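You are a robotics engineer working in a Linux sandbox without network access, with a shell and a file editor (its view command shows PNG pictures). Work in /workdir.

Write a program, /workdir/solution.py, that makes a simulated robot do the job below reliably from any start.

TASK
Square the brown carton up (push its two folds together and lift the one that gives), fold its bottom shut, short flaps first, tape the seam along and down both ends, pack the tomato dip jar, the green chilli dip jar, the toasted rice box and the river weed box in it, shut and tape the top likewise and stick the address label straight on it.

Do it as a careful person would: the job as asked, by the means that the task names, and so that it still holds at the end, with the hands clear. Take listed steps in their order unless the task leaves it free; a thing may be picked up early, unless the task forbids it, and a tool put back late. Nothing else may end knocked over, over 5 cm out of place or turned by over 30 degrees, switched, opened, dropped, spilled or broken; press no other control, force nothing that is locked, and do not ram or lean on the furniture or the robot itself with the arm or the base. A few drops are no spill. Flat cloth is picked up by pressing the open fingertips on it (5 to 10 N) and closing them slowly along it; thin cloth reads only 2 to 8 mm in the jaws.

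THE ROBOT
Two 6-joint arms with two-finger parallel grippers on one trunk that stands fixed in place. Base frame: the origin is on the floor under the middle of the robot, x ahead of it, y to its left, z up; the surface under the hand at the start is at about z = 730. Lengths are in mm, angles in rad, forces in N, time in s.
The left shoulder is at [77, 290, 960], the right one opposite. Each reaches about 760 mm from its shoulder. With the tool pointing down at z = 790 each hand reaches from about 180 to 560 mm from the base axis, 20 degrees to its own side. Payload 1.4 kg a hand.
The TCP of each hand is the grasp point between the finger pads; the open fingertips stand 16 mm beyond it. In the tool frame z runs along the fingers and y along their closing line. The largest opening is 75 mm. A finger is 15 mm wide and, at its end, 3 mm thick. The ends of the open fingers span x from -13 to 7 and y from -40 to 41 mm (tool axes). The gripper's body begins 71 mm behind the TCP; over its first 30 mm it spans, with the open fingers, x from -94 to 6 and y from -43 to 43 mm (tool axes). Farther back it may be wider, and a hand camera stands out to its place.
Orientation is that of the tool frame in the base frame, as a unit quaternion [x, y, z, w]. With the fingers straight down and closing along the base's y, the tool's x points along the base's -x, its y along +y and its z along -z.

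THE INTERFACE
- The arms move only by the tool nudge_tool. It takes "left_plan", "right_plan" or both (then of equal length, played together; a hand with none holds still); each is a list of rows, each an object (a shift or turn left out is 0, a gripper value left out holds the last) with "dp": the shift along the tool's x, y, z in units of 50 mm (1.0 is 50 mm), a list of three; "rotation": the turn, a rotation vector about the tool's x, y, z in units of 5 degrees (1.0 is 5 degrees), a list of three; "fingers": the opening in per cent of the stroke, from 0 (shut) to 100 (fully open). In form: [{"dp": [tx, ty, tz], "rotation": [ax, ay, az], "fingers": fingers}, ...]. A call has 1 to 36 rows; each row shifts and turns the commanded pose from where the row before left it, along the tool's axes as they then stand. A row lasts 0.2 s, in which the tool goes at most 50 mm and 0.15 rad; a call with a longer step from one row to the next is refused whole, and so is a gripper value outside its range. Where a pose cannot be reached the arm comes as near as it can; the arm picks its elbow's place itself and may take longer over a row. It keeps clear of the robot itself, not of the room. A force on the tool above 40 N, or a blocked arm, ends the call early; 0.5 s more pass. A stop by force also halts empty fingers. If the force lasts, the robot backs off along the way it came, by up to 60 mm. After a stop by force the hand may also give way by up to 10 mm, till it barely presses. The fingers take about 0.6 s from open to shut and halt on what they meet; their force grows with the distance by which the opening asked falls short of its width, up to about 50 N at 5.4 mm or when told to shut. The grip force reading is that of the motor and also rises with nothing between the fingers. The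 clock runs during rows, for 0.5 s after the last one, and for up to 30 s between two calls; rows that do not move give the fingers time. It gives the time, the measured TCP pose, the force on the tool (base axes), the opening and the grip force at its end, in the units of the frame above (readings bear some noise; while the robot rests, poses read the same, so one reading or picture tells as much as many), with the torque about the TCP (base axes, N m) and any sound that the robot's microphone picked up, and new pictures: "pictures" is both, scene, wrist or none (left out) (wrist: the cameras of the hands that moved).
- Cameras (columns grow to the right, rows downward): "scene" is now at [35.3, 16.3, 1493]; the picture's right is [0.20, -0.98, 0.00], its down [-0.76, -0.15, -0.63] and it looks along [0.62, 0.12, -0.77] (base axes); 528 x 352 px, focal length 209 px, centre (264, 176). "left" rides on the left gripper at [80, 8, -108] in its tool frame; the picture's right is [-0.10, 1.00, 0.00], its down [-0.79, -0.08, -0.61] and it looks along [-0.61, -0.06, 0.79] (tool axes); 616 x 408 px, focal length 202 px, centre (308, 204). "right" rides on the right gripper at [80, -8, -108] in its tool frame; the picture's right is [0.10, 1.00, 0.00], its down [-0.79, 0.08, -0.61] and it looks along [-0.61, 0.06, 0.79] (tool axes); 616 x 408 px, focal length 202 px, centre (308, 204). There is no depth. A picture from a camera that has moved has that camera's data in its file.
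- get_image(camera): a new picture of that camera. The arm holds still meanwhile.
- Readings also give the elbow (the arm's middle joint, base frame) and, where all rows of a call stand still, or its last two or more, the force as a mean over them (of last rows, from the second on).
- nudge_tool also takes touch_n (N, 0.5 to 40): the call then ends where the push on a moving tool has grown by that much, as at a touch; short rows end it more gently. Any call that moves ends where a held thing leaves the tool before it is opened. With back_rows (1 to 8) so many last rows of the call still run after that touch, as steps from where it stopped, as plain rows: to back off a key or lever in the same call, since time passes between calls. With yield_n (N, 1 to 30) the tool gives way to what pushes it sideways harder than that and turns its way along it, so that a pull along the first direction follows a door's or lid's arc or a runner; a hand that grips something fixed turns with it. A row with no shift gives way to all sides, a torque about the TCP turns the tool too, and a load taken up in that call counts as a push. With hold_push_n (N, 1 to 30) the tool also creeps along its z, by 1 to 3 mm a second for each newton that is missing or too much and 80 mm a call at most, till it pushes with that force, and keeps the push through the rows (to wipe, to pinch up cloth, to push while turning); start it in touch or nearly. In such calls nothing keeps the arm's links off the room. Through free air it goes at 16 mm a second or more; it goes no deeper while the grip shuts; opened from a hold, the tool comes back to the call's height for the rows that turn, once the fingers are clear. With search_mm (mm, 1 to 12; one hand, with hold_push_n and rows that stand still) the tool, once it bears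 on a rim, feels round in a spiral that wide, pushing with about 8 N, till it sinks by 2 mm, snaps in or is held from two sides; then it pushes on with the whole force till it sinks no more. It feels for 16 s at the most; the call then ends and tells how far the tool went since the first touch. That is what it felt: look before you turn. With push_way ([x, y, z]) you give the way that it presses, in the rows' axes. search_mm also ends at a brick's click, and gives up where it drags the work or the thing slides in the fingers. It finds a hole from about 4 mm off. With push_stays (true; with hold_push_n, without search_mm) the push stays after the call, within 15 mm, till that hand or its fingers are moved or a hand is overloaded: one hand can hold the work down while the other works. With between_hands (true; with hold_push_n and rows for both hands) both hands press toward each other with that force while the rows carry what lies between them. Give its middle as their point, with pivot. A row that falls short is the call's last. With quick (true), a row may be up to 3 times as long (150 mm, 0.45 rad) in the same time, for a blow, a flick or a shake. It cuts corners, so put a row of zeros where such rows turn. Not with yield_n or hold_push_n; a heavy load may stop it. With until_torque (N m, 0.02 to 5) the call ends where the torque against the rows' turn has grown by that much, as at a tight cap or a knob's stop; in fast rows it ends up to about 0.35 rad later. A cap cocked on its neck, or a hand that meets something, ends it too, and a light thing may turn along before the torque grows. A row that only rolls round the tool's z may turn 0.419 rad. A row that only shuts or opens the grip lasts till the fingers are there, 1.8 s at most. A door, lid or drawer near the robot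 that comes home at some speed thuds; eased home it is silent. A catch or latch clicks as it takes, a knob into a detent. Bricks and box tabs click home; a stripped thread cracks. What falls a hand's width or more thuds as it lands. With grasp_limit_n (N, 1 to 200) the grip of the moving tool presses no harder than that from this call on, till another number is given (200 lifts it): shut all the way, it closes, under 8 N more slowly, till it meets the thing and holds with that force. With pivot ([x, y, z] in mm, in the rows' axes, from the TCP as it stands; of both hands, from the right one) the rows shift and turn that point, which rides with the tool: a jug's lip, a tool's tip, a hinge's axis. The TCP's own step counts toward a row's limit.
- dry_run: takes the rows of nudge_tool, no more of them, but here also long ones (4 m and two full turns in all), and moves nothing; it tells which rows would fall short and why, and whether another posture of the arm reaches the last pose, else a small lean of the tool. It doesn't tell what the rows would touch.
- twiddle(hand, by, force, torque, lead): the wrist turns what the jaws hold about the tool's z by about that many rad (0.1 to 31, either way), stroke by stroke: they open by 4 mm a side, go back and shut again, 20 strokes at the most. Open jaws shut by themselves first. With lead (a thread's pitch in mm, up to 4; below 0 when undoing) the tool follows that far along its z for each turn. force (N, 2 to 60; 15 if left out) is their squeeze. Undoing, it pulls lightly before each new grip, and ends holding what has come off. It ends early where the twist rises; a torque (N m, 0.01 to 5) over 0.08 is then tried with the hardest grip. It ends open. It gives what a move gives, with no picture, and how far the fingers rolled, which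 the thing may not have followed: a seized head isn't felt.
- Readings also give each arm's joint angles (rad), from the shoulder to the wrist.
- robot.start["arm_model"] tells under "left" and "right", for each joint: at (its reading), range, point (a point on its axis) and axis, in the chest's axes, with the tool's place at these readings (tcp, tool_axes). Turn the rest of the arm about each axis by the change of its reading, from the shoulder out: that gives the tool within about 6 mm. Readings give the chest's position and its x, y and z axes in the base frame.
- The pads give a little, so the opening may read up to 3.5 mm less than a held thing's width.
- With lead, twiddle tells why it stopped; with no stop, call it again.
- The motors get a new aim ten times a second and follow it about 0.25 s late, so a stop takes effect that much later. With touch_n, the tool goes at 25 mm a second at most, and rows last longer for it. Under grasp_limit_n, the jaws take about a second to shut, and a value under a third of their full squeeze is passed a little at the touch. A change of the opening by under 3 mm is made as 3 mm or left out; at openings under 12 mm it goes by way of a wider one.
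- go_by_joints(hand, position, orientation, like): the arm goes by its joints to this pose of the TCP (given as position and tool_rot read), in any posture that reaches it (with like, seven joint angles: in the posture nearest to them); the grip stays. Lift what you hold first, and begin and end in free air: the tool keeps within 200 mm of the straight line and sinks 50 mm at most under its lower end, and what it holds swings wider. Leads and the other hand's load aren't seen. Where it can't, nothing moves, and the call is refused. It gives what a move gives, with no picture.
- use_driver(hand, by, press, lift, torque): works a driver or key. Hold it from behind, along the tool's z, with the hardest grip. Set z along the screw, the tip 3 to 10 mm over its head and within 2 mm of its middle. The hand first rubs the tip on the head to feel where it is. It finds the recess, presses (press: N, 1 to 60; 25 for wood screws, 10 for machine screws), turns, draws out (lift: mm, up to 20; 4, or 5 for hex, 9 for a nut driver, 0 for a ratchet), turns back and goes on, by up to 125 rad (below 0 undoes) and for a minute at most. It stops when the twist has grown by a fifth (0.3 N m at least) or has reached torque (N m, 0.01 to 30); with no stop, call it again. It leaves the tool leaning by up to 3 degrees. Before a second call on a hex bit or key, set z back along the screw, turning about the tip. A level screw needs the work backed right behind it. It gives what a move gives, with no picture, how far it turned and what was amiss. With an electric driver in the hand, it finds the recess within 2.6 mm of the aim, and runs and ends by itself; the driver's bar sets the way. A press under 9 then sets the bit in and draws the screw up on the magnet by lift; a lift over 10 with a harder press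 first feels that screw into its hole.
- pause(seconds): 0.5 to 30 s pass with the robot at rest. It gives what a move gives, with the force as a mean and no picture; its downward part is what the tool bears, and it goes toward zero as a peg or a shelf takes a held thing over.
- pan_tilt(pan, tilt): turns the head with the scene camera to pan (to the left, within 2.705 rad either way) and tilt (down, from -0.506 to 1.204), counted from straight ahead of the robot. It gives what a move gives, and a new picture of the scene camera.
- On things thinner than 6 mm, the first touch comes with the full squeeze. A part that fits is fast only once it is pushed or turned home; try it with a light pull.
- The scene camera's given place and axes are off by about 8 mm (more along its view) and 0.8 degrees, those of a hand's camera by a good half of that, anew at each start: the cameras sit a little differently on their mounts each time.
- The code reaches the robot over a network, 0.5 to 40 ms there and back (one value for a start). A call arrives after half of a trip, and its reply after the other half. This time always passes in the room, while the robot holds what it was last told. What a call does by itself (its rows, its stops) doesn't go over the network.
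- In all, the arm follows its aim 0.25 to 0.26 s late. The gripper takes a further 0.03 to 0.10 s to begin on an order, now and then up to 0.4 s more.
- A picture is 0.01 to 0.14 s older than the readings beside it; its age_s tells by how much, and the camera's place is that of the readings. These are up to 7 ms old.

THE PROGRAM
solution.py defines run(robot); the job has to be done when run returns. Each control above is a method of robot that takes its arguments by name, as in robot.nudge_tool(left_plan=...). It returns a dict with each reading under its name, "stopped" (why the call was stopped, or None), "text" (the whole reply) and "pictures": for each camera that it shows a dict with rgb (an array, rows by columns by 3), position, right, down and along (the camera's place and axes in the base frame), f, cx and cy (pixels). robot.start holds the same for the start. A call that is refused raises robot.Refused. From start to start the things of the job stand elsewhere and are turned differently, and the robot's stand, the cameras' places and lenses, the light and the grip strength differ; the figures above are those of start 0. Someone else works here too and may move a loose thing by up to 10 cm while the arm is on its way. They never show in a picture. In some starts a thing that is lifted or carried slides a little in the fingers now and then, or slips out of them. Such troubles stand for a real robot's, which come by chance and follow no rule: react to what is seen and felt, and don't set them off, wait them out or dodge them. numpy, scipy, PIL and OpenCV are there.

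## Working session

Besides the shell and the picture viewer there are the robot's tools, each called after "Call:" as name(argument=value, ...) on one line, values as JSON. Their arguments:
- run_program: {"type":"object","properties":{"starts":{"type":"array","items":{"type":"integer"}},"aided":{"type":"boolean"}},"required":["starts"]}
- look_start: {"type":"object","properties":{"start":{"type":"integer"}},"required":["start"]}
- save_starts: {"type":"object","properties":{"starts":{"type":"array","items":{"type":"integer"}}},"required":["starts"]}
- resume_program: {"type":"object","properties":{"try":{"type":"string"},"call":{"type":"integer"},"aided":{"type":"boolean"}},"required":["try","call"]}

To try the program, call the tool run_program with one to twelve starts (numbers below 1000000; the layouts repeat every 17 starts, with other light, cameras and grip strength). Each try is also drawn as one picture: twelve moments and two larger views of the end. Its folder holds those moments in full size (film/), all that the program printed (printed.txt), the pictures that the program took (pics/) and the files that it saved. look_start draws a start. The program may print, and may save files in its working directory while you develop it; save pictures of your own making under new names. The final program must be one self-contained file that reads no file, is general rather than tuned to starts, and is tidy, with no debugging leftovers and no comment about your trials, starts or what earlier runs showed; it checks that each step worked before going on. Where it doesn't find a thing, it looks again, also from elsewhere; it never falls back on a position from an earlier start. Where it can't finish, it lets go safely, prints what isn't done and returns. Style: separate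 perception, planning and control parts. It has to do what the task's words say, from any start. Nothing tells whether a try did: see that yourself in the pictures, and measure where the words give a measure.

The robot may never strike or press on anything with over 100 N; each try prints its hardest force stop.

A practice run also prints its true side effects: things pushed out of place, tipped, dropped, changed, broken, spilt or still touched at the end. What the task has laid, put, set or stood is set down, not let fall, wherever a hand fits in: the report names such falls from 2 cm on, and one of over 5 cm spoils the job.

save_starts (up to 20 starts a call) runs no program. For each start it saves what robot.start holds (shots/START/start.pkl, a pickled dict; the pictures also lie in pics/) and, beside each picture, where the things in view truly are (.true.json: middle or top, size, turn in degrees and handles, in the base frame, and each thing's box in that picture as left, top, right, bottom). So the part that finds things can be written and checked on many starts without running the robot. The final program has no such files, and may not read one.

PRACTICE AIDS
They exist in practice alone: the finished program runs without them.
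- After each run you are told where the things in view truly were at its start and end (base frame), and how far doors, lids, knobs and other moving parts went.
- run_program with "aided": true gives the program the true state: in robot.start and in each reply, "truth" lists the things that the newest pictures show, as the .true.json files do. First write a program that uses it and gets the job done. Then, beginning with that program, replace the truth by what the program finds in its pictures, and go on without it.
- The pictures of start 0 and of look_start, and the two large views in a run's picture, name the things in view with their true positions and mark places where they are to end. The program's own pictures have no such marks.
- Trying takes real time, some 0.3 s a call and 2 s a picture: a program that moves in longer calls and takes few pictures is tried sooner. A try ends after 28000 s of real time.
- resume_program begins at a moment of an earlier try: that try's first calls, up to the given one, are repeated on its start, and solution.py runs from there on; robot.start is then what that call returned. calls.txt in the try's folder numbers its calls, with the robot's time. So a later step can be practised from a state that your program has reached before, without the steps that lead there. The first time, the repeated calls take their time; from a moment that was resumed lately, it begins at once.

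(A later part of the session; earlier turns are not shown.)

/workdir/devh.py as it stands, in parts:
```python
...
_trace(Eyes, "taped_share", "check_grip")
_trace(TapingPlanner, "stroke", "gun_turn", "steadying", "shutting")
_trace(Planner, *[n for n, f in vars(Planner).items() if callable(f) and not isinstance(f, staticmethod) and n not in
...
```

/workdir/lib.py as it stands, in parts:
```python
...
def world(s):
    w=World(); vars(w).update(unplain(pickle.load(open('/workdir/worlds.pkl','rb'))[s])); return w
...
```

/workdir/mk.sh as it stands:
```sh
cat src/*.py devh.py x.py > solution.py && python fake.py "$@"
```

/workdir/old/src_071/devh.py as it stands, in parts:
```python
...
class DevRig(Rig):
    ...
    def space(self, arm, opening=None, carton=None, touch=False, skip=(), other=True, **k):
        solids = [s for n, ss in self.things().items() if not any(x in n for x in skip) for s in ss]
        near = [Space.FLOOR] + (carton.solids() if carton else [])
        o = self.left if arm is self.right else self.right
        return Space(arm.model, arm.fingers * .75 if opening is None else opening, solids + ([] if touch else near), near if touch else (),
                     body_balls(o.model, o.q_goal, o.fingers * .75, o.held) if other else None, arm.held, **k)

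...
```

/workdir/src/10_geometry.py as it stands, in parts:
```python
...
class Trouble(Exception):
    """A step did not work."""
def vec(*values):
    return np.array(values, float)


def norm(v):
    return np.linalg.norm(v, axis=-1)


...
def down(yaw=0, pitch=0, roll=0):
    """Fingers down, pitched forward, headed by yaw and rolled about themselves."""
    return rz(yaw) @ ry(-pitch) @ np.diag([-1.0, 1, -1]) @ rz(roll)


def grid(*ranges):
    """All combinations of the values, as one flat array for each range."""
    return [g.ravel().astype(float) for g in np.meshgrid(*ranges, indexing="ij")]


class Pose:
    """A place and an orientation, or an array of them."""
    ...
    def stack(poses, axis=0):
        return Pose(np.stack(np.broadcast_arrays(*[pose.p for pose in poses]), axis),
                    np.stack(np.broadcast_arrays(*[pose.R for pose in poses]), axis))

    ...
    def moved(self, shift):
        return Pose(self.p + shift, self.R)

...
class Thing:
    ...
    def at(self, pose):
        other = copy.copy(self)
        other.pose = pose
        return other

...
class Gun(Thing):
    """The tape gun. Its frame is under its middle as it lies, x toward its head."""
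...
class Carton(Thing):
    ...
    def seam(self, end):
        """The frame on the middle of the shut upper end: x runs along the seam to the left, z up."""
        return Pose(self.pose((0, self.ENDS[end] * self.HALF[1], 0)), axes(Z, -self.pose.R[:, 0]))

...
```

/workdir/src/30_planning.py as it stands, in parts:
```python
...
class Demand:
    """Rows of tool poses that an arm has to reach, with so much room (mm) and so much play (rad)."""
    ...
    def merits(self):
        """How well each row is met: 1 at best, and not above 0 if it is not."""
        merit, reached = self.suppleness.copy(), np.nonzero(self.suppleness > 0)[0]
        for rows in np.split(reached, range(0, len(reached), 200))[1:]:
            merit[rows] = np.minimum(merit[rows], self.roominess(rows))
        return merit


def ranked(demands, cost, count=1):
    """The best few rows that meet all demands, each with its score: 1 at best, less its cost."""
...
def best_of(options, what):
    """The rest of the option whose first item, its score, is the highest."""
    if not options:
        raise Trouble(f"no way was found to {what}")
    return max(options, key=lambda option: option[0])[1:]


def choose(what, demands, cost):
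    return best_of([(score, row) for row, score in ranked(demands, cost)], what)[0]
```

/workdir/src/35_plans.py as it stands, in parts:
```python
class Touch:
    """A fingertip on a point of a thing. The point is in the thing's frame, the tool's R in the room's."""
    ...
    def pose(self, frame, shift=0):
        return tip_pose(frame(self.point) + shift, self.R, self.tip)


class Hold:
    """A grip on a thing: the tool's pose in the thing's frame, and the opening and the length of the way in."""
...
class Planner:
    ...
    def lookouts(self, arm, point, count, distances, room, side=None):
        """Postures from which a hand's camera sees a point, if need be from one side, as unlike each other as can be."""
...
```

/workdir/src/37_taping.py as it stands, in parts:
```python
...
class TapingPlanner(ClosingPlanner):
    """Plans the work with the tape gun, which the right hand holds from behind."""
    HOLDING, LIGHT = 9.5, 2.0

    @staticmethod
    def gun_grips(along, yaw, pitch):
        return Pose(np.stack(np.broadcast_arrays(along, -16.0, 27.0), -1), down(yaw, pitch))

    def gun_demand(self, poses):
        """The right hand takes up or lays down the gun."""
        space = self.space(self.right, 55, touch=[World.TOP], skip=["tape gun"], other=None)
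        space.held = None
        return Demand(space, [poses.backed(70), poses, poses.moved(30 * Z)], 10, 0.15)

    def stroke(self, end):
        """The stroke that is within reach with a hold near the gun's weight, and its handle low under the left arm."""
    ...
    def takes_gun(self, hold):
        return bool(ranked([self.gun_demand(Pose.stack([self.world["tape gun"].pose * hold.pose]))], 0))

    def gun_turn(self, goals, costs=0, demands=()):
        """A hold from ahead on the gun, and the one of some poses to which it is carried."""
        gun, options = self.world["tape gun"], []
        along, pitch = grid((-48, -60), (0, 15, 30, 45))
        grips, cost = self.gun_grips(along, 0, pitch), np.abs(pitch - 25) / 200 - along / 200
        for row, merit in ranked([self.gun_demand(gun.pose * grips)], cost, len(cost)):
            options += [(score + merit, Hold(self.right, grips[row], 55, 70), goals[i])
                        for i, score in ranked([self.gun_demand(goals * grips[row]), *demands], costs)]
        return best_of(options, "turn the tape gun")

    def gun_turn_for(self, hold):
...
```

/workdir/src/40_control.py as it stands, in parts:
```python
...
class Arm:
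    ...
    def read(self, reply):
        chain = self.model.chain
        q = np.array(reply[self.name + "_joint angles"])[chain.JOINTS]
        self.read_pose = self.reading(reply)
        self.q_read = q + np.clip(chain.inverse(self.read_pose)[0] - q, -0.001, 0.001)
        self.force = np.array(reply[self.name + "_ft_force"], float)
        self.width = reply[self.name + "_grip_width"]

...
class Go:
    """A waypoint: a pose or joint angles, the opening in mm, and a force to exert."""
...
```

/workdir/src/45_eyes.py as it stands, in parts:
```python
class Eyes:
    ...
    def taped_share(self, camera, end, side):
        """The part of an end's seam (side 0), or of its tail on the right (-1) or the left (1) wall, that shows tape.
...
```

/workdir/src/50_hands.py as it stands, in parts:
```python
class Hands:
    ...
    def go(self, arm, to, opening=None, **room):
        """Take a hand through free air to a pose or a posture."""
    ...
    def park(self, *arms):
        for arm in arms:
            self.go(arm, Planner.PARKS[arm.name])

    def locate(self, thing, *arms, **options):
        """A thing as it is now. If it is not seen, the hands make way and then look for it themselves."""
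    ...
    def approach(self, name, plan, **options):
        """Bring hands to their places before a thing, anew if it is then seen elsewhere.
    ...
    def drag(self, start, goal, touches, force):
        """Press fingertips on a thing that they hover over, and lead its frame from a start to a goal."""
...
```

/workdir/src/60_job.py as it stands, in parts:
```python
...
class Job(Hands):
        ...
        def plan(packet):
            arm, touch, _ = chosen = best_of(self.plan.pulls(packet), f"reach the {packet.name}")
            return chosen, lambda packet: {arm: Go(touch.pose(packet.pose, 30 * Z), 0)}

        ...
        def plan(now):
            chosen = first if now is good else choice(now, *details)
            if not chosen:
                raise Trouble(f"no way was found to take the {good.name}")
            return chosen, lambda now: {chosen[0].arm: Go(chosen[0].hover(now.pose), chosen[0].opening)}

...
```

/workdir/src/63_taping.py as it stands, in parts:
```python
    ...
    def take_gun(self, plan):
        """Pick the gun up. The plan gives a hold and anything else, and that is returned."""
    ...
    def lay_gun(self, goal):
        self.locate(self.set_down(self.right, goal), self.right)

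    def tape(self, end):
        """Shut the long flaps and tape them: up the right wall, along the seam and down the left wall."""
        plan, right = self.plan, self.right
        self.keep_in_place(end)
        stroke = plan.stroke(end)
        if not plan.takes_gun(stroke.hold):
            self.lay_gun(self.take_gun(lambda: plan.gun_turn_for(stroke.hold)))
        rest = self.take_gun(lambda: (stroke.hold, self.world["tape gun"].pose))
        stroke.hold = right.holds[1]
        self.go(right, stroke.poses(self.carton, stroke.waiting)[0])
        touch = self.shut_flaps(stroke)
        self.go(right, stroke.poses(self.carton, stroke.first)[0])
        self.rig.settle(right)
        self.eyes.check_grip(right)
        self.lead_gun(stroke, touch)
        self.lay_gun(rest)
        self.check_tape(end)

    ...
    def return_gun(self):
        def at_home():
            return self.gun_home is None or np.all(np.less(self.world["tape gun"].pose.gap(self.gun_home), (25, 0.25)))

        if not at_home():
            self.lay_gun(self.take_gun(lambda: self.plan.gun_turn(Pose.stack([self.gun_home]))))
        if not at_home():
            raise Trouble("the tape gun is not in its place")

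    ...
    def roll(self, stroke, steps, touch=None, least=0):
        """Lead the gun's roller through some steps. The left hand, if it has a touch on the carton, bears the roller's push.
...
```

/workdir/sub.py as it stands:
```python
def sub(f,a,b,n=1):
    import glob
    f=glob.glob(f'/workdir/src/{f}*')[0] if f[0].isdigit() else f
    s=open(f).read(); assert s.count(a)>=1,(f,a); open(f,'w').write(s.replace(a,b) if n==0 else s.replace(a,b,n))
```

View /workdir/pics/a.png

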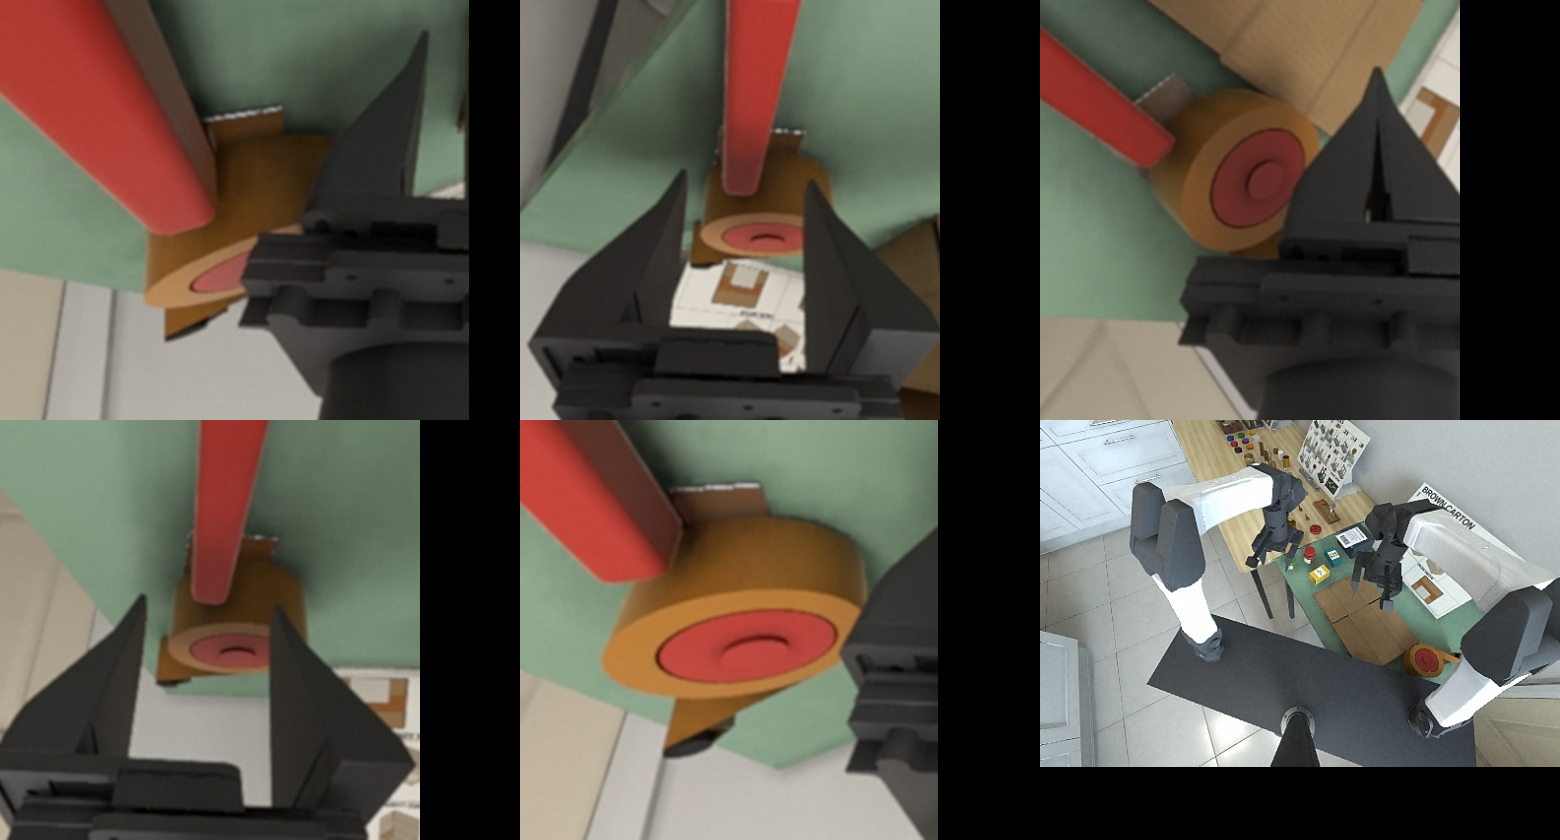

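```bash
cd /workdir && cat /tmp/all.txt; cat src/30_planning.py | sed -n 1,215p
```

```text
# ======================================================================
# Planning
# ======================================================================

def hand_balls(opening):
    """Balls (x, y, z, radius) that fill the gripper, in the tool's frame; fingertips first."""
    balls = []
    for z, xs, out, radius in ((13, (-9, 2), 1.5, 3), (4, (-14, -6, 2), 1.5, 4), (-10, (-25, -12, 0), 2, 6),
                               (-28, (-44, -24, -3), 5, 9), (-55, (-80, -57, -33, -8), 11, 14)):
        balls += [(x, side * (opening / 2 + out), z, radius) for side in (1, -1) for x in xs]
    balls += [(x, y, -84, 16) for x in (-80, -56, -32, -8) for y in (-29, 0, 29)]
    balls += [(-44, 0, z, 31) for z in (-115, -140, -170)]
    balls += [(x, 0, -118, 10) for x in (0, 25, 50)] + [(86, 0, -116, 24)]
    return np.array(balls, float)


TIP_BALLS, FINGER_BALLS = 10, 22
ARM_RADII = vec(34, 44, 36, 36, 38, 40, 58, 42, 42)


def body_balls(model, q, opening, held=None):
    """Centres and radii of the balls that fill an arm and what it holds."""
    tool, points, directions = model.links(q)
    hand = hand_balls(opening)
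    hand = hand if held is None else np.vstack([hand, held])
    centres = tool.p[..., None, :] + hand[:, :3] @ np.swapaxes(tool.R, -1, -2)
    shoulder, elbow, wrist, swivel = np.moveaxis(points[..., 1:5, :], -2, 0)
    arm = [swivel - 68 * model.chain.side * directions[..., 4, :]]
    arm += [wrist + (elbow - wrist) * part for part in (0, 0.2, 0.4, 0.6, 0.8, 1)]
    arm += [elbow + (shoulder - elbow) * part for part in (0.3, 0.6)]
    return np.concatenate([centres, np.stack(arm, -2)], -2), np.concatenate([hand[:, 3], ARM_RADII])


def joined(balls):
    """Rows of sets of balls as one set."""
    centres, radii = balls
    return centres.reshape(-1, 3), np.tile(radii, len(centres))


def distance_to(solids, centres, radii):
    """The least distance of each set of balls from some solids."""
    least = np.full(centres.shape[:-2], 200.0)
    low, high = centres.min(tuple(range(centres.ndim - 1))), centres.max(tuple(range(centres.ndim - 1)))
    for solid in solids:
        reach = np.abs(solid.pose.R) @ solid.half + 120
        if (solid.pose.p + reach > low).all() and (solid.pose.p - reach < high).all():
            least = np.minimum(least, (solid.distance(centres) - radii).min(-1))
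    return least


def distance_between(first, second):
    """The least distance between two sets of balls."""
    (a, a_radii), (b, b_radii) = first, second
    squares = (a ** 2).sum(-1)[..., None] + (b ** 2).sum(-1)[..., None, :] - 2 * a @ np.swapaxes(b, -1, -2)
    return (np.sqrt(np.maximum(squares, 0)) - a_radii[:, None] - b_radii).min((-1, -2))


class Space:
    """The room as one arm finds it.

    The whole arm keeps off the solids, and off the balls of the other arm. The first
    few balls of the fingers, and what the hand holds, may touch what is near."""
    BODY = [Solid(Pose((-20, 0, 868)), (390, 1000, 56)), Solid(Pose((0, 0, 1200)), (80, 80, 620), True)]

    def __init__(self, model, opening, solids, near=(), other=None, held=None, free_balls=TIP_BALLS):
        self.model, self.opening, self.other, self.held = model, opening, other, held
        self.solids, self.near, self.free_balls = [*self.BODY, *solids], list(near), free_balls

    def balls(self, q):
        return body_balls(self.model, q, self.opening, self.held)

    def clearance(self, q):
        centres, radii = self.balls(q)
        least = distance_to(self.solids, centres, radii)
        if self.near:
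            rest = np.r_[self.free_balls:len(hand_balls(0)), -len(ARM_RADII):0]
            least = np.minimum(least, distance_to(self.near, centres[..., rest, :], radii[rest]))
        if self.other is not None:
            least = np.minimum(least, distance_between((centres, radii), self.other) - 10)
        return least

    def passable(self, a, b, floor):
        """Whether the straight way between two postures keeps a floor of clearance. Tight parts are tried more finely."""
        count = 2 + int(np.abs((b - a) * vec(500, 500, 400, 260, 200, 110)).sum() / 22)
        q = np.linspace(a, b, count)
        clearance = self.clearance(q)
        if (clearance < floor(q)).any():
            return False
        tight = np.minimum(clearance[:-1], clearance[1:]) < 14
        q = np.linspace(q[:-1][tight], q[1:][tight], 5)[1:-1].reshape(-1, 6)
        return not tight.any() or (self.clearance(q) >= floor(q)).all()

    def route(self, start, goal):
        """Joint waypoints from start to goal through free air, with room to spare if there is any."""
        for margin, growth in ((22.0, 0.3), (18.0, 0.1)):
            try:
                return self.route_with(margin, growth, start, goal)
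            except Trouble:
                pass
        return self.route_with(6.0, 0.1, start, goal)

    def route_with(self, margin, growth, start, goal):
        """A route whose clearance grows with the distance from its ends, up to a margin."""
        ends = np.array([start, goal])
        places, slack = self.model.forward(ends), np.minimum(self.clearance(ends), margin) - 1.5

        def floor(q):
            length, angle = places.gap(self.model.forward(q)[:, None])
            return np.minimum(margin, (slack + growth * (length + 100 * angle)).min(1))

        if self.passable(start, goal, floor):
            return [goal]
        outs, ins = self.escapes(start, floor), self.escapes(goal, floor)
        ways = sorted(([start, a, b, goal] for a in outs for b in ins), key=lambda way: norm(np.diff(way, axis=0)).sum())
        for way in ways:
            if self.passable(way[1], way[2], floor):
                return self.shortened(way, floor)
        way = self.grow_trees(*[max(side, key=lambda q: self.clearance(q)) for side in (outs, ins)], floor)
        return self.shortened([start, *way, goal], floor)

    def escapes(self, q, floor):
        """A posture itself, and those that are freely reached from it by backing and rising."""
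        pose = self.model.forward(q)
        back, up = vec((0, 60, 40, 0, 60, 0, 0, 30), (70, 0, 70, 140, 140, 220, 35, 0))
        joints, margin = self.model.inverse(pose.backed(back[:, None]).moved(up[:, None] * Z))
        return [q] + [other for other in joints[margin > 0.03] if self.passable(q, other, floor)]

    def grow_trees(self, start, goal, floor):
        trees, random = [([start], [None]), ([goal], [None])], np.random.default_rng(0)
        low = np.maximum(np.minimum(start, goal) - 0.9, self.model.chain.low + 0.1)
        high = np.minimum(np.maximum(start, goal) + 0.9, self.model.chain.high - 0.1)

        def extend(tree, target, step):
            nodes, parents = tree
            i = int(np.argmin(norm(np.array(nodes) - target)))
            q = nodes[i] + (target - nodes[i]) * min(1, step / (norm(target - nodes[i]) + 1e-9))
            if not self.passable(nodes[i], q, floor):
                return False
            nodes.append(q)
            parents.append(i)
            return True

        def branch(tree):
            i, way = len(tree[0]) - 1, []
            while i is not None:
                way.append(tree[0][i])
                i = tree[1][i]
            return way

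        for n in range(600):
            one, other = trees[n % 2], trees[1 - n % 2]
            target = random.uniform(low, high)
            if n % 4 < 2:
                target = np.clip(random.normal(one[0][random.integers(len(one[0]))], 0.25), low, high)
            if extend(one, target, 0.4) and extend(other, one[0][-1], 9):
                return branch(trees[0])[::-1] + branch(trees[1])[1:]
        raise Trouble("no free way for the arm was found")

    def shortened(self, way, floor):
        short, i = [], 0
        while i < len(way) - 1:
            i = next(j for j in range(len(way) - 1, i, -1) if j == i + 1 or self.passable(way[i], way[j], floor))
            short.append(way[i])
        return short


class Demand:
    """Rows of tool poses that an arm has to reach, with so much room (mm) and so much play (rad)."""

    def __init__(self, space, poses, room=15.0, play=0.25):
        self.space, self.room = space, room
        self.q, margin = space.model.inverse(Pose.stack(poses, 1))
        self.suppleness = np.minimum(margin.min(1) / play, 1)
        self.suppleness[np.abs(np.diff(self.q, axis=1)).max((1, 2), initial=0) > 2.0] = -1

    def roominess(self, rows):
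        return self.space.clearance(self.q[rows]).min(1) / self.room

    def merits(self):
        """How well each row is met: 1 at best, and not above 0 if it is not."""
        merit, reached = self.suppleness.copy(), np.nonzero(self.suppleness > 0)[0]
        for rows in np.split(reached, range(0, len(reached), 200))[1:]:
            merit[rows] = np.minimum(merit[rows], self.roominess(rows))
        return merit


def ranked(demands, cost, count=1):
    """The best few rows that meet all demands, each with its score: 1 at best, less its cost."""
    merit = np.min([demand.suppleness for demand in demands], 0)
    cost = np.broadcast_to(cost, merit.shape)
    order = np.nonzero((merit > 0) & np.isfinite(cost))[0]
    order, best = order[np.argsort((cost - merit)[order], kind="stable")], []
    for first in range(0, len(order), 60):
        rows = order[first:first + 60]
        if len(best) == count and (merit - cost)[rows[0]] <= best[-1][1]:
            break
        for demand in demands:
            if len(rows):
                merit[rows] = np.minimum(merit[rows], demand.roominess(rows))
                rows = rows[merit[rows] > 0]
        best = sorted(best + list(zip(rows, (merit - cost)[rows])), key=lambda pair: -pair[1])[:count]
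    return best


def best_of(options, what):
    """The rest of the option whose first item, its score, is the highest."""
    if not options:
        raise Trouble(f"no way was found to {what}")
    return max(options, key=lambda option: option[0])[1:]


def choose(what, demands, cost):
    return best_of([(score, row) for row, score in ranked(demands, cost)], what)[0]
```

```bash
cd /workdir && sleep 200; cat /tmp/all.txt; grep -n "def towards" -B1 -A8 src/10_geometry.py; grep -n "def gap" -A8 src/10_geometry.py | head -40; grep -n "def tip_pose" -A5 src/*.py; grep -n "def at" -A6 src/10_geometry.py | head -20
```

```text
0 38s ok calls 619
1 34s ok calls 641
2 8s [176] !! tape1 Trouble('no way was found to turn the tape gun') tape:3118 take_gun:3104 approach:2543 approach:3101 <lambda>:3118 gun_turn_for:19
3 39s ok calls 699
4 27s ok calls 686
5 29s ok calls 659
6 34s ok calls 623
7 36s ok calls 637
8 28s ok calls 662
9 32s ok calls 637
10 35s ok calls 630
11 34s ok calls 658
12 39s ok calls 664
13 30s ok calls 657
14 35s ok calls 695
15 39s ok calls 649
16 33s ok calls 696
147-
148:    def towards(self, other, part):
149-        part = np.asarray(part, float)[..., None]
150-        return Pose(self.p + (other.p - self.p) * part,
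151-                    self.R @ exp_rot(log_rot(self.R.T @ other.R) * part))
152-
153-    def gap(self, other):
154-        """Distance in mm and angle in radians to another pose."""
155-        cosine = ((self.R * other.R).sum((-1, -2)) - 1) / 2
156-        return norm(other.p - self.p), np.arccos(np.clip(cosine, -1, 1))
153:    def gap(self, other):
154-        """Distance in mm and angle in radians to another pose."""
155-        cosine = ((self.R * other.R).sum((-1, -2)) - 1) / 2
156-        return norm(other.p - self.p), np.arccos(np.clip(cosine, -1, 1))
157-
158-
159-def twist(before, after):
160-    """The shift and the turn, in base axes, from one pose to another."""
161-    return np.concatenate([after.p - before.p, log_rot(after.R @ before.R.T)])
--
422:    def gap(self, solids, poses=None):
423-        """How far the thing is from some solids, or would be at each of some poses."""
424-        balls = np.vstack([solid.balls(36) for solid in self.shape])
425-        poses = self.pose if poses is None else poses[:, None]
426-        return (distance(solids, poses(balls[:, :3])) - balls[:, 3]).min(-1) - 5
427-
428-
429-class Gripped(Thing):
430-    """A thing in a hand. It shifts and turns along the tool's axes."""
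src/10_geometry.py:190:def tip_pose(point, R, tip=FINGERTIP):
src/10_geometry.py-191-    """The tool pose that puts a point of the tool at a place."""
src/10_geometry.py-192-    return Pose(point - apply(R, tip), R)
src/10_geometry.py-193-
src/10_geometry.py-194-
src/10_geometry.py-195-class Chain:
404:    def at(self, pose):
405-        other = copy.copy(self)
406-        other.pose = pose
407-        return other
408-
409-    def changed(self, change):
410-        return self.at(twisted(self.pose, change))
```

```bash
cd /workdir && cat > /tmp/e.py <<'E'
from sub import sub
sub('37','''    HOLDING, LIGHT = 9.5, 2.0
''','''    HOLDING, LIGHT, HAULING = 9.5, 2.0, 10.0
''')
sub('37','''    def gun_turn(self, goals, costs=0, demands=()):
        """A hold from ahead on the gun, and the one of some poses to which it is carried."""
        gun, options = self.world["tape gun"], []
        along, pitch = grid((-48, -60), (0, 15, 30, 45))
        grips, cost = self.gun_grips(along, 0, pitch), np.abs(pitch - 25) / 200 - along / 200
        for row, merit in ranked([self.gun_demand(gun.pose * grips)], cost, len(cost)):
            options += [(score + merit, Hold(self.right, grips[row], 55, 70), goals[i])
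                        for i, score in ranked([self.gun_demand(goals * grips[row]), *demands], costs)]
        return best_of(options, "turn the tape gun")
''','''    def gun_holds(self, pose):
        """The holds from ahead on the gun at a pose, each with its score."""
        along, pitch = grid((-48, -60), (0, 15, 30, 45))
        grips, cost = self.gun_grips(along, 0, pitch), np.abs(pitch - 25) / 200 - along / 200
        return [(Hold(self.right, grips[row], 55, 70), score)
                for row, score in ranked([self.gun_demand(pose * grips)], cost, len(cost))]

    def gun_turn(self, goals, costs=0, demands=()):
        """A hold from ahead on the gun, and the one of some poses to which it is carried."""
        return best_of([(score + merit, hold, goals[i]) for hold, merit in self.gun_holds(self.world["tape gun"].pose)
                        for i, score in ranked([self.gun_demand(goals * hold.pose), *demands], costs)], "turn the tape gun")

    def gun_haul(self, home):
        """Open fingertips on the gun's roll, to slide it between a home where its handle is out of reach and a pose where it is not."""
        gun, solids = self.world["tape gun"], self.world.solids("table", "tape gun")
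        dx, dy, yaw, pitch = grid(range(0, 201, 25), range(-200, 101, 25), range(0, 360, 30), (0, 15, 30))
        shifts, touch = np.column_stack([dx, dy, 0 * dx]), Touch(Gun.ROLL + 28 * Z, down(yaw, pitch), vec(6.5, 0, 16))
        goals = home.moved(shifts)
        gap = np.min([gun.gap(solids, home.moved(part * shifts)) for part in (0.5, 1)], 0)
        inset = self.world.table.inset(goals[:, None](vec(Gun.ROLL, Gun.ROLLER))).min(1)
        demands = [Demand(self.space(self.right, 60, skip=[gun.name], other=None),
                          [touch.pose(home, 30 * Z), touch.pose(home), touch.pose(goals)], 12, 0.15),
                   self.gun_demand(goals * self.gun_grips(-48, 0, 0))]
        cost = norm(shifts) / 600 + np.abs(shifts @ home.R[:, 1]) / 300 + pitch / 200 + np.maximum(0, 30 - gap) / 50
        row = choose("reach the tape gun", demands, np.where((gap > 5) & (inset > 30), cost, np.inf))
        return Touch(touch.point, touch.R[row], touch.tip), goals[row]
''')
sub('63','''    def tape(self, end):
''','''    def haul_gun(self, touch, goal):
        """Slide the gun by its roll."""
        def hover(gun):
            return {self.right: Go(touch.pose(gun.pose, 30 * Z), 60)}

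        gun, _ = self.approach("tape gun", lambda gun: (None, hover))
        self.gun_home = self.gun_home or gun.pose
        self.drag(gun.pose, goal, {self.right: touch}, self.plan.HAULING)
        self.locate(gun.at(goal), self.right)

    def tape(self, end):
''')
sub('63','''        if not plan.takes_gun(stroke.hold):
''','''        if not plan.takes_gun(stroke.hold):
            if not plan.gun_holds(self.world["tape gun"].pose):
                self.haul_gun(*plan.gun_haul(self.world["tape gun"].pose))
''')
sub('63','''        if not at_home():
            self.lay_gun(self.take_gun(lambda: self.plan.gun_turn(Pose.stack([self.gun_home]))))
        if not at_home():
''','''        if at_home():
            return
        touch, goal = (None, self.gun_home) if self.plan.gun_holds(self.gun_home) else self.plan.gun_haul(self.gun_home)
        if self.plan.gun_holds(self.world["tape gun"].pose):
            self.lay_gun(self.take_gun(lambda: self.plan.gun_turn(Pose.stack([goal]))))
        if touch:
            self.haul_gun(touch, self.gun_home)
        if not at_home():
''')
s=open('devh.py').read().replace('"stroke", "gun_turn",','"stroke", "gun_turn", "gun_haul",'); open('devh.py','w').write(s)
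E
python /tmp/e.py; ./mk.sh 2; grep "plan\|!!" /tmp/fk/log2.txt | tail -12 | cut -c1-260
```

```text
2 57s [594] !! tape2 Trouble('no place to look from was found') tape:3157 check_tape:3167 lookouts:1439
[424] plan packing 0.0s Hold(right <[-0. -6. 34.] x[  0. 100.   5.] z[   0.    5. -100.]> 75) <[  0. -17.   0.] x[ -0. 100.   0.] z[  0.   0. 100.]>
[443] plan crease 0.0s <Arm object at 0x7f0aa1925e50> Touch([ 0.  75.  -1.8] z[   0.    0. -100.] x[ 58. -82.   0.])
[450] plan crease 0.0s <Arm object at 0x7f0aa1925e50> Touch([-0.  75.  -1.8] z[ 19.  14. -97.] x[-65.  76.  -2.])
[457] plan flap_turn 0.0s Hold(left <[-91.  47.   0.] x[-42. -91.   0.] z[ 91. -42.   0.]> 30)
[462] plan fold 0.3s Fold(right -52.0 z[ 33.  37. -87.] x[ 51. -84. -17.])
[475] plan fold 0.9s Fold(left -30.0 z[ -2.  37. -93.] x[-62. -74. -28.])
[489] plan crease 0.1s <Arm object at 0x7f0aa21e63c0> Touch([ 0.  75.  -1.8] z[ 33. -39. -86.] x[-81. -59.  -4.])
[496] plan crease 0.3s <Arm object at 0x7f0aa21e63c0> Touch([-0.  75.  -1.8] z[ 30. -40. -87.] x[79. 61. -0.])
[503] plan stroke 0.1s Stroke(Hold(right <[-62. -16.  27.] x[90. -0. 44.] z[ 44.  -0. -90.]> 55) 58.0)
[511] plan shutting 0.0s Touch([70.  0.  0.] z[ 34. -41. -85.] x[-55.  65. -53.])
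[566] plan steadying 0.3s Touch([ 50. -50.   0.] z[-12. -88. -45.] x[-99.  13.   1.])
[594] !! tape2 Trouble('no place to look from was found') tape:3157 check_tape:3167 lookouts:1439
```

```bash
cd /workdir && cat > /tmp/e.py <<'E'
from sub import sub
sub('35','''        q = demand.q[demand.merits() >= 1, 0]
        if not len(q):
            raise Trouble("no place to look from was found")
''','''        merits = demand.merits()
        q = demand.q[merits >= (1 if merits.max() >= 1 else 0.4), 0]
        if not len(q):
            return []
''')
sub('63','''            self.go(arm, self.plan.lookouts(arm, seam((108 * side, 0, -30)), 1, (150, 240), 30, 1.2 * side * seam.R[:, 0])[0])
            shares.append(self.eyes.taped_share(arm.name, end, side))
            self.park(arm)
        if len(shares) < 3 or min(shares) < 0.7:
''','''            for q in self.plan.lookouts(arm, seam((108 * side, 0, -30)), 1, (150, 240), 30, 1.2 * side * seam.R[:, 0]):
                self.go(arm, q)
                shares.append(self.eyes.taped_share(arm.name, end, side))
                self.park(arm)
        if shares[0] <= 0.92 or min(shares) < 0.7:
''')
E
python /tmp/e.py; ./mk.sh 2; grep "plan\|!!\|==" /tmp/fk/log2.txt | grep -n "gun\|==\|taped\|label" | cut -c1-300; cat src/62_closing.py src/64_packing.py src/65_label.py
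```

```text
2 60s ok calls 697
2:[4] == survey
14:[94] == square
17:[112] == up1
25:[176] == fold1
27:[176] plan gun_haul 0.6s Touch([38. 10. 57.] z[   0.    0. -100.] x[-50.  87.   0.]) <[ 333. -457.  730.] x[ 80. -60.  -0.] z[ -0.  -0. 100.]>
28:[190] plan gun_turn 0.0s Hold(right <[-48. -16.  27.] x[-100.    0.    0.] z[   0.    0. -100.]> 55) <[ 295. -515.  730.] x[94. 34.  0.] z[  0.   0. 100.]>
31:[293] == tape1
34:[320] == up2
38:[350] == tomato
42:[381] == chilli
46:[412] == rice
50:[443] == weed
58:[503] == fold2
62:[598] == tape2
63:[598] plan label_grip 0.0s Hold(left <[ -0. -57.   3.] x[100.  -0.  -0.] z[  0.  98. -17.]> 30) 22.0
65:[619] == stuck
67:[670] == label
68:[670] plan gun_haul 0.5s Touch([38. 10. 57.] z[   0.    0. -100.] x[-50.  87.   0.]) <[ 333. -457.  730.] x[ 80. -60.  -0.] z[ -0.  -0. 100.]>
69:[670] plan gun_turn 0.0s Hold(right <[-48. -16.  27.] x[-100.    0.    0.] z[   0.    0. -100.]> 55) <[ 333. -457.  730.] x[ 80. -60.  -0.] z[ -0.  -0. 100.]>

    # ---------------------------------------------------------------- folding an end shut

    def fold_flaps(self, end):
        """Fold the short flaps in, then crease the long ones over them.

        The right flap is bent so far that it stays down. The left one is held down till a long flap covers it."""
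        near, far = Carton.long_walls(end)
        self.keep_in_place(end)
        if self.carton.flaps[far, end] < 20 or self.carton.flaps["left", end] < 66:
            self.fold_short_flaps(far, end)
        self.crease_flap(far, end)
        self.crease_flap(near, end)

    def fold_short_flaps(self, far, end):
        plan = self.plan
        self.crease_flap("left", end)
        self.crease_flap("right", end)
        hold = self.take_flap(far, end, plan.flap_turn)
        if self.carton.flaps["right", end] < 72:
            self.leave_flap(self.push_flap("right", end, plan.OVERBENT, (52, 44)))
        fold = self.push_flap("left", end, plan.HELD_DOWN, (-30, -38))
        self.turn_flap(hold, far, end, plan.TUCKED)
        self.leave_flap(fold, 85)
        self.park(self.right)
        self.turn_flap(hold, far, end, plan.TURNED)
        self.let_flap_go(hold, far, end, Carton.rest_after(plan.TURNED))

    def crease_flap(self, wall, end):
        """Crease a flap till it stays bent."""
        key = (wall, end)

        def plan(carton):
            arm, touch = chosen = self.plan.crease(*key)
            return chosen, lambda carton: {arm: Go(touch.pose(carton.flap(*key), 15 * Z), 0)}

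        for least in (44, 34, 34, 34, 34):
            if self.carton.flaps[key] > least:
                return
            carton, (arm, touch) = self.approach("carton", plan, spread=Carton.LOOSE)
            if carton.flaps[key] < -9:
                self.right_flap(*key)
            elif carton.flaps[key] <= least:
                self.weigh_down(arm, touch, *key)
                self.locate(self.carton, arm, spread=Carton.LOOSE)
        raise Trouble(f"the {wall} flap could not be creased")

    def weigh_down(self, arm, touch, wall, end):
        """Take a flap down by its edge. A push from straight above neither slides the carton nor shears it."""
        carton, key = self.carton, (wall, end)
        start, rest, full = carton.flaps[key], Carton.rest_after(self.plan.CREASED), carton.wall(wall)[1] / 26

        def along_arc(angles, weights):
            return [Go(touch.pose(carton.flap(*key, angle)), push=-weight * Z, at=touch.tip) for angle, weight in zip(angles, weights)]

        angles = np.linspace(start, self.plan.CREASED, 10)
        way = along_arc(angles, full * np.interp(angles - start, (0, 30), (1 if start < 10 else 0.35, 1)))
        self.move(arm, [touch.pose(carton.flap(*key)), way[0]], speed=50)
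        for first in (1, 4, 7):
            self.move(arm, way[first:first + 3], speed=14)
            _, out, inward = carton.flap(*key, 0).local(arm.pose(touch.tip))
            if not 52 < np.hypot(out, inward) < 95:
                raise Trouble(f"the fingers came off the {wall} flap")
            self.world.put(carton.folded({key: max(start, Carton.rest_after(np.degrees(np.arctan2(inward, out))))}))
        angles = np.linspace(self.plan.CREASED, rest, 5)[1:]
        self.move(arm, [*along_arc(angles, (angles - rest) / 14), touch.pose(carton.flap(*key, rest), 30 * Z)], speed=70)

    def push_flap(self, wall, end, target, alongs):
        """Push a creased flap further with the right hand, while the left one holds the carton and bears that push."""
        key, arm, holder = (wall, end), self.right, self.left

        def plan(carton):
            fold = self.plan.fold(*key, target, alongs)
            return fold, lambda carton: {arm: Go(fold.pose(carton, carton.flaps[key], 15), 0)}

        start, fold = self.approach("carton", plan, spread=Carton.LOOSE)
        angle, held, extra = start.flaps[key], holder.pose.p, 0.0
        self.move(arm, fold.pose(start, angle), speed=60)
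        for _ in range(20):
            goal = min(angle + (13 if angle < 100 else 10), target + 5)
            pose, way = fold.pose(self.carton, goal), start.flap(*key, (angle + 2 * goal) / 3).R[:, 2]
            push = way * np.clip(Carton.bending_force(goal, start.flaps[key]) + extra, 0, 12)
            self.bear({arm: Go(pose, push=push),
                       holder: Go(push=-push * (1, 1, 0) - 3.5 * Z, at=holder.goal.local(pose.p) / 2)}, speed=25)
            carton = start.at(start.pose.moved((holder.pose.p - held) * (1, 1, 0)))
            angle = carton.pushed_to(*key, arm.pose)
            self.world.put(carton.folded({key: angle}))
            extra += 0.3 * np.radians(goal - angle) * 60 / arm.lead_of(way, FINGERTIP)
            if angle > target - 1.5:
                return fold
        raise Trouble(f"the {wall} flap did not go down")

    def leave_flap(self, fold, rest=None):
        """Let a pushed flap come back to where it rests, and lift the fingers off it."""
        key, carton = (fold.wall, fold.end), self.carton
        rest = rest or Carton.rest_after(carton.flaps[key])
        way = [Go(fold.pose(carton, angle), push=0 * Z) for angle in np.linspace(carton.flaps[key], rest, 4)]
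        self.move_all({self.right: way + [fold.pose(carton, rest, 40)], self.left: Go(push=-3.5 * Z, at=0 * Z)}, speed=80)
        self.world.put(carton.folded({key: rest}))

    def take_flap(self, wall, end, choice):
        """Grip a flap with the hold that a choice gives for it."""
        def plan(carton):
            hold = choice(wall, end)
            return hold, lambda carton: {hold.arm: Go(hold.hover(carton.flap(wall, end)), hold.opening)}

        carton, hold = self.approach("carton", plan, spread=Carton.LOOSE)
        self.move(hold.arm, carton.flap(wall, end) * hold.pose, speed=80)
        self.grip_card(hold)
        return hold

    def right_flap(self, wall, end):
        """Bend back a flap that leans outward."""
        hold = self.take_flap(wall, end, self.plan.righting)
        self.turn_flap(hold, wall, end, self.plan.RIGHTED)
        self.let_flap_go(hold, wall, end, 0)
        self.locate(self.carton, hold.arm, spread=Carton.LOOSE)

    def turn_flap(self, hold, wall, end, angle, weight=4.5):
        """Turn a gripped flap about its hinge, with some weight on it to keep the carton in place."""
        carton, now = self.carton, self.carton.gripped_at(wall, end, hold.arm.goal)
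        grip = carton.flap(wall, end, now).inverse() * hold.arm.goal
        self.move(hold.arm, [Go(carton.flap(wall, end, step) * grip, push=-weight * Z, at=0 * Z)
                             for step in np.linspace(now, angle, 5)[1:]], speed=40, spin=0.22)
        self.world.put(carton.folded({(wall, end): angle}))

    def let_flap_go(self, hold, wall, end, rest):
        self.turn_flap(hold, wall, end, rest, 0.0)
        self.release(Hold(hold.arm, hold.pose, 24, hold.way_in))

    def shut_flaps(self, stroke):
        """Press both long flaps down with the left hand's open fingers, and keep them down."""
        end = stroke.end

        def plan(carton):
            touch = self.plan.shutting(stroke)
            return touch, lambda carton: {self.left: Go(touch.pose(carton.seam(end), 75 * Z), 75)}

        carton, touch = self.approach("carton", plan, spread=Carton.LOOSE)
        arm, seam, opening = self.left, carton.seam(end), 75
        for _ in range(16):
            height = seam.local(arm.pose(touch.tip))[2]
            if height < 9:
                self.bear({arm: Go(touch.pose(seam), 24, self.plan.holding(0 * Z), touch.tip)}, speed=70)
                self.world.put(carton.folded({(wall, end): 90 for wall in Carton.HINGE}))
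                return touch
            opening = min(opening, np.interp(height, (4, 14, 24, 32, 38), (24, 32, 46, 60, 75)))
            push = arm.push + 0.9 * arm.error(touch.tip)
            self.move(arm, Go(touch.pose(seam, (height - 14) * Z), opening, push * min(1, 10.5 / norm(push)), touch.tip), speed=70)
        raise Trouble("the long flaps did not go down")

    # ---------------------------------------------------------------- packing

    def pack(self, name):
        """Put a good into the carton, by way of a place nearer to the right hand if it cannot take it where it is."""
        self.keep_in_place("top")
        for _ in range(6):
            good = self.world[name]
            if self.carton.contains(good):
                return self.world.pack(good)
            fetched = self.fetch(good, self.plan.packing)
            if fetched:
                self.put_in(*fetched)
            elif not (self.carry(good, self.plan.staging) or self.get_at(good, self.plan.work_room(self.place))):
                break
        raise Trouble(f"the {name} is not in the carton")

    def put_in(self, arm, goal):
        """Lower the good that a hand holds to its goal on the carton's floor, and look at it there."""
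        good, hold = arm.holds
        self.go(arm, self.plan.way_in(good, goal)[0] * hold.pose)
        self.rig.settle(arm)
        self.eyes.check_grip(arm)
        floor = self.locate(self.carton, arm, spread=Carton.LOOSE).floor()
        way = [pose * hold.pose for pose in self.plan.way_in(good, goal)]
        self.move(arm, way[0])
        for pose in way[1:-1]:
            if arm.lag[2] < -14:
                raise Trouble(f"something is in the way of the {good.name}")
            self.rig.settle(arm, within=2, tries=1)
            self.move(arm, pose, speed=70)
        self.move(arm, way[-1].moved(4 * Z), speed=30)
        arm.unload()
        self.move(arm, Go())
        if arm.lost_hold:
            raise Trouble(f"the {good.name} slipped out of the fingers")
        self.rig.grip(arm, good.GIRTH + 10)
        arm.holds = arm.held = None
        self.move(arm, [way[-1].moved(30 * Z), *way[2::-1]], speed=110)
        self.eyes.find(self.world.put(good.at(floor * Pose(goal.p * (1, 1, 0), rz(heading(goal.R[:, 0]))))), arm)

    # ---------------------------------------------------------------- the label

    def stick_label(self):
        """Lay the label on the carton, pin it there while the fingers leave it, and press all of it on."""
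        arm, label = self.left, self.world.things.get("address label")
        if label and self.carton.contains(label):
            return
        if label:
            self.keep_in_place("top")
            self.take_label()
        hold, slope = arm.holds[1], self.slope
        self.go(arm, self.plan.laying(self.plan.label_place(), hold.pose, slope, 90))
        self.rig.settle(arm)
        if not self.eyes.check_grip(arm) and label and self.eyes.find(label):
            self.release(hold)
            raise Trouble("the label stayed on its feeder")
        self.locate(self.carton, arm)
        place = self.plan.label_place()
        self.move(arm, self.plan.laying(place, hold.pose, slope, 70), speed=50)
        self.world.put(Label().at(place))
        for height in (35, 9):
            self.rig.settle(arm, within=1.5, tries=1)
            self.move(arm, self.plan.laying(place, hold.pose, slope, height), speed=50)
        self.rig.settle(arm, within=1.5, tries=1)
        arm.held = None
        touch, (pin,) = self.plan.dab(place, [(0, 15)])
        self.press_on(touch, pin)
        self.rig.grip(arm, 12)
        arm.holds = None
        self.move(arm, [arm.goal.moved(-50 * place.R[:, 1]), arm.goal.moved(50 * Z - 70 * place.R[:, 1])], speed=35)
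        self.lift_off(self.right, touch)
        self.park(arm)

    def take_label(self):
        def plan(label):
            hold, _ = chosen = self.plan.label_grip()
            return chosen, lambda label: {arm: Go(hold.hover(label.pose).moved(60 * Z), hold.opening)}

        arm = self.left
        label, (hold, self.slope) = self.approach("address label", plan)
        grip, back = label.pose * hold.pose, -label.pose.R[:, 1]
        self.world.put(label.feeder())
        self.move(arm, hold.hover(label.pose), speed=80)
        self.rig.settle(arm)
        self.grasp(label, hold)
        self.move(arm, [grip.moved(25 * back + 10 * Z), grip.moved(60 * back + 60 * Z)], speed=50)
        arm.take(label.drooping(arm.pose), hold)
        del self.world.things[label.name]

    def press_on(self, touch, frame):
        arm = self.right
        self.go(arm, touch.pose(frame, 25 * Z), 0)
        self.rig.settle(arm, within=2, tries=1)
        self.move(arm, touch.pose(frame), speed=60)
        self.bear({arm: Go(push=-6 * Z, at=touch.tip)})

    def smooth_label(self):
        """Press the label on all over, and see that it lies straight and within the carton's top."""
        touch, frames = self.plan.dab(self.world["address label"].pose, self.plan.DABS)
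        for frame in frames:
            self.press_on(touch, frame)
            self.lift_off(self.right, touch)
        self.park(self.right)
        seam = self.locate(self.carton).seam("top")
        fit = self.eyes.fit([self.rig.look("scene")], self.world["address label"])
        if not fit:
            raise Trouble("the label was not seen on the carton")
        corners = seam.local(fit.thing.bodies()[0])
        if abs(fit.thing.pose.R[:, 0] @ seam.R[:, 0]) > sin(6) or (np.abs(corners[:, :2]) > Carton.HALF[::2] + 3).any():
            raise Trouble("the label does not lie straight on the carton")
```

```bash
cd /workdir && echo "TRIES=4" > x.py && cat src/*.py devh.py x.py > solution.py
```

```text
(no output)
```

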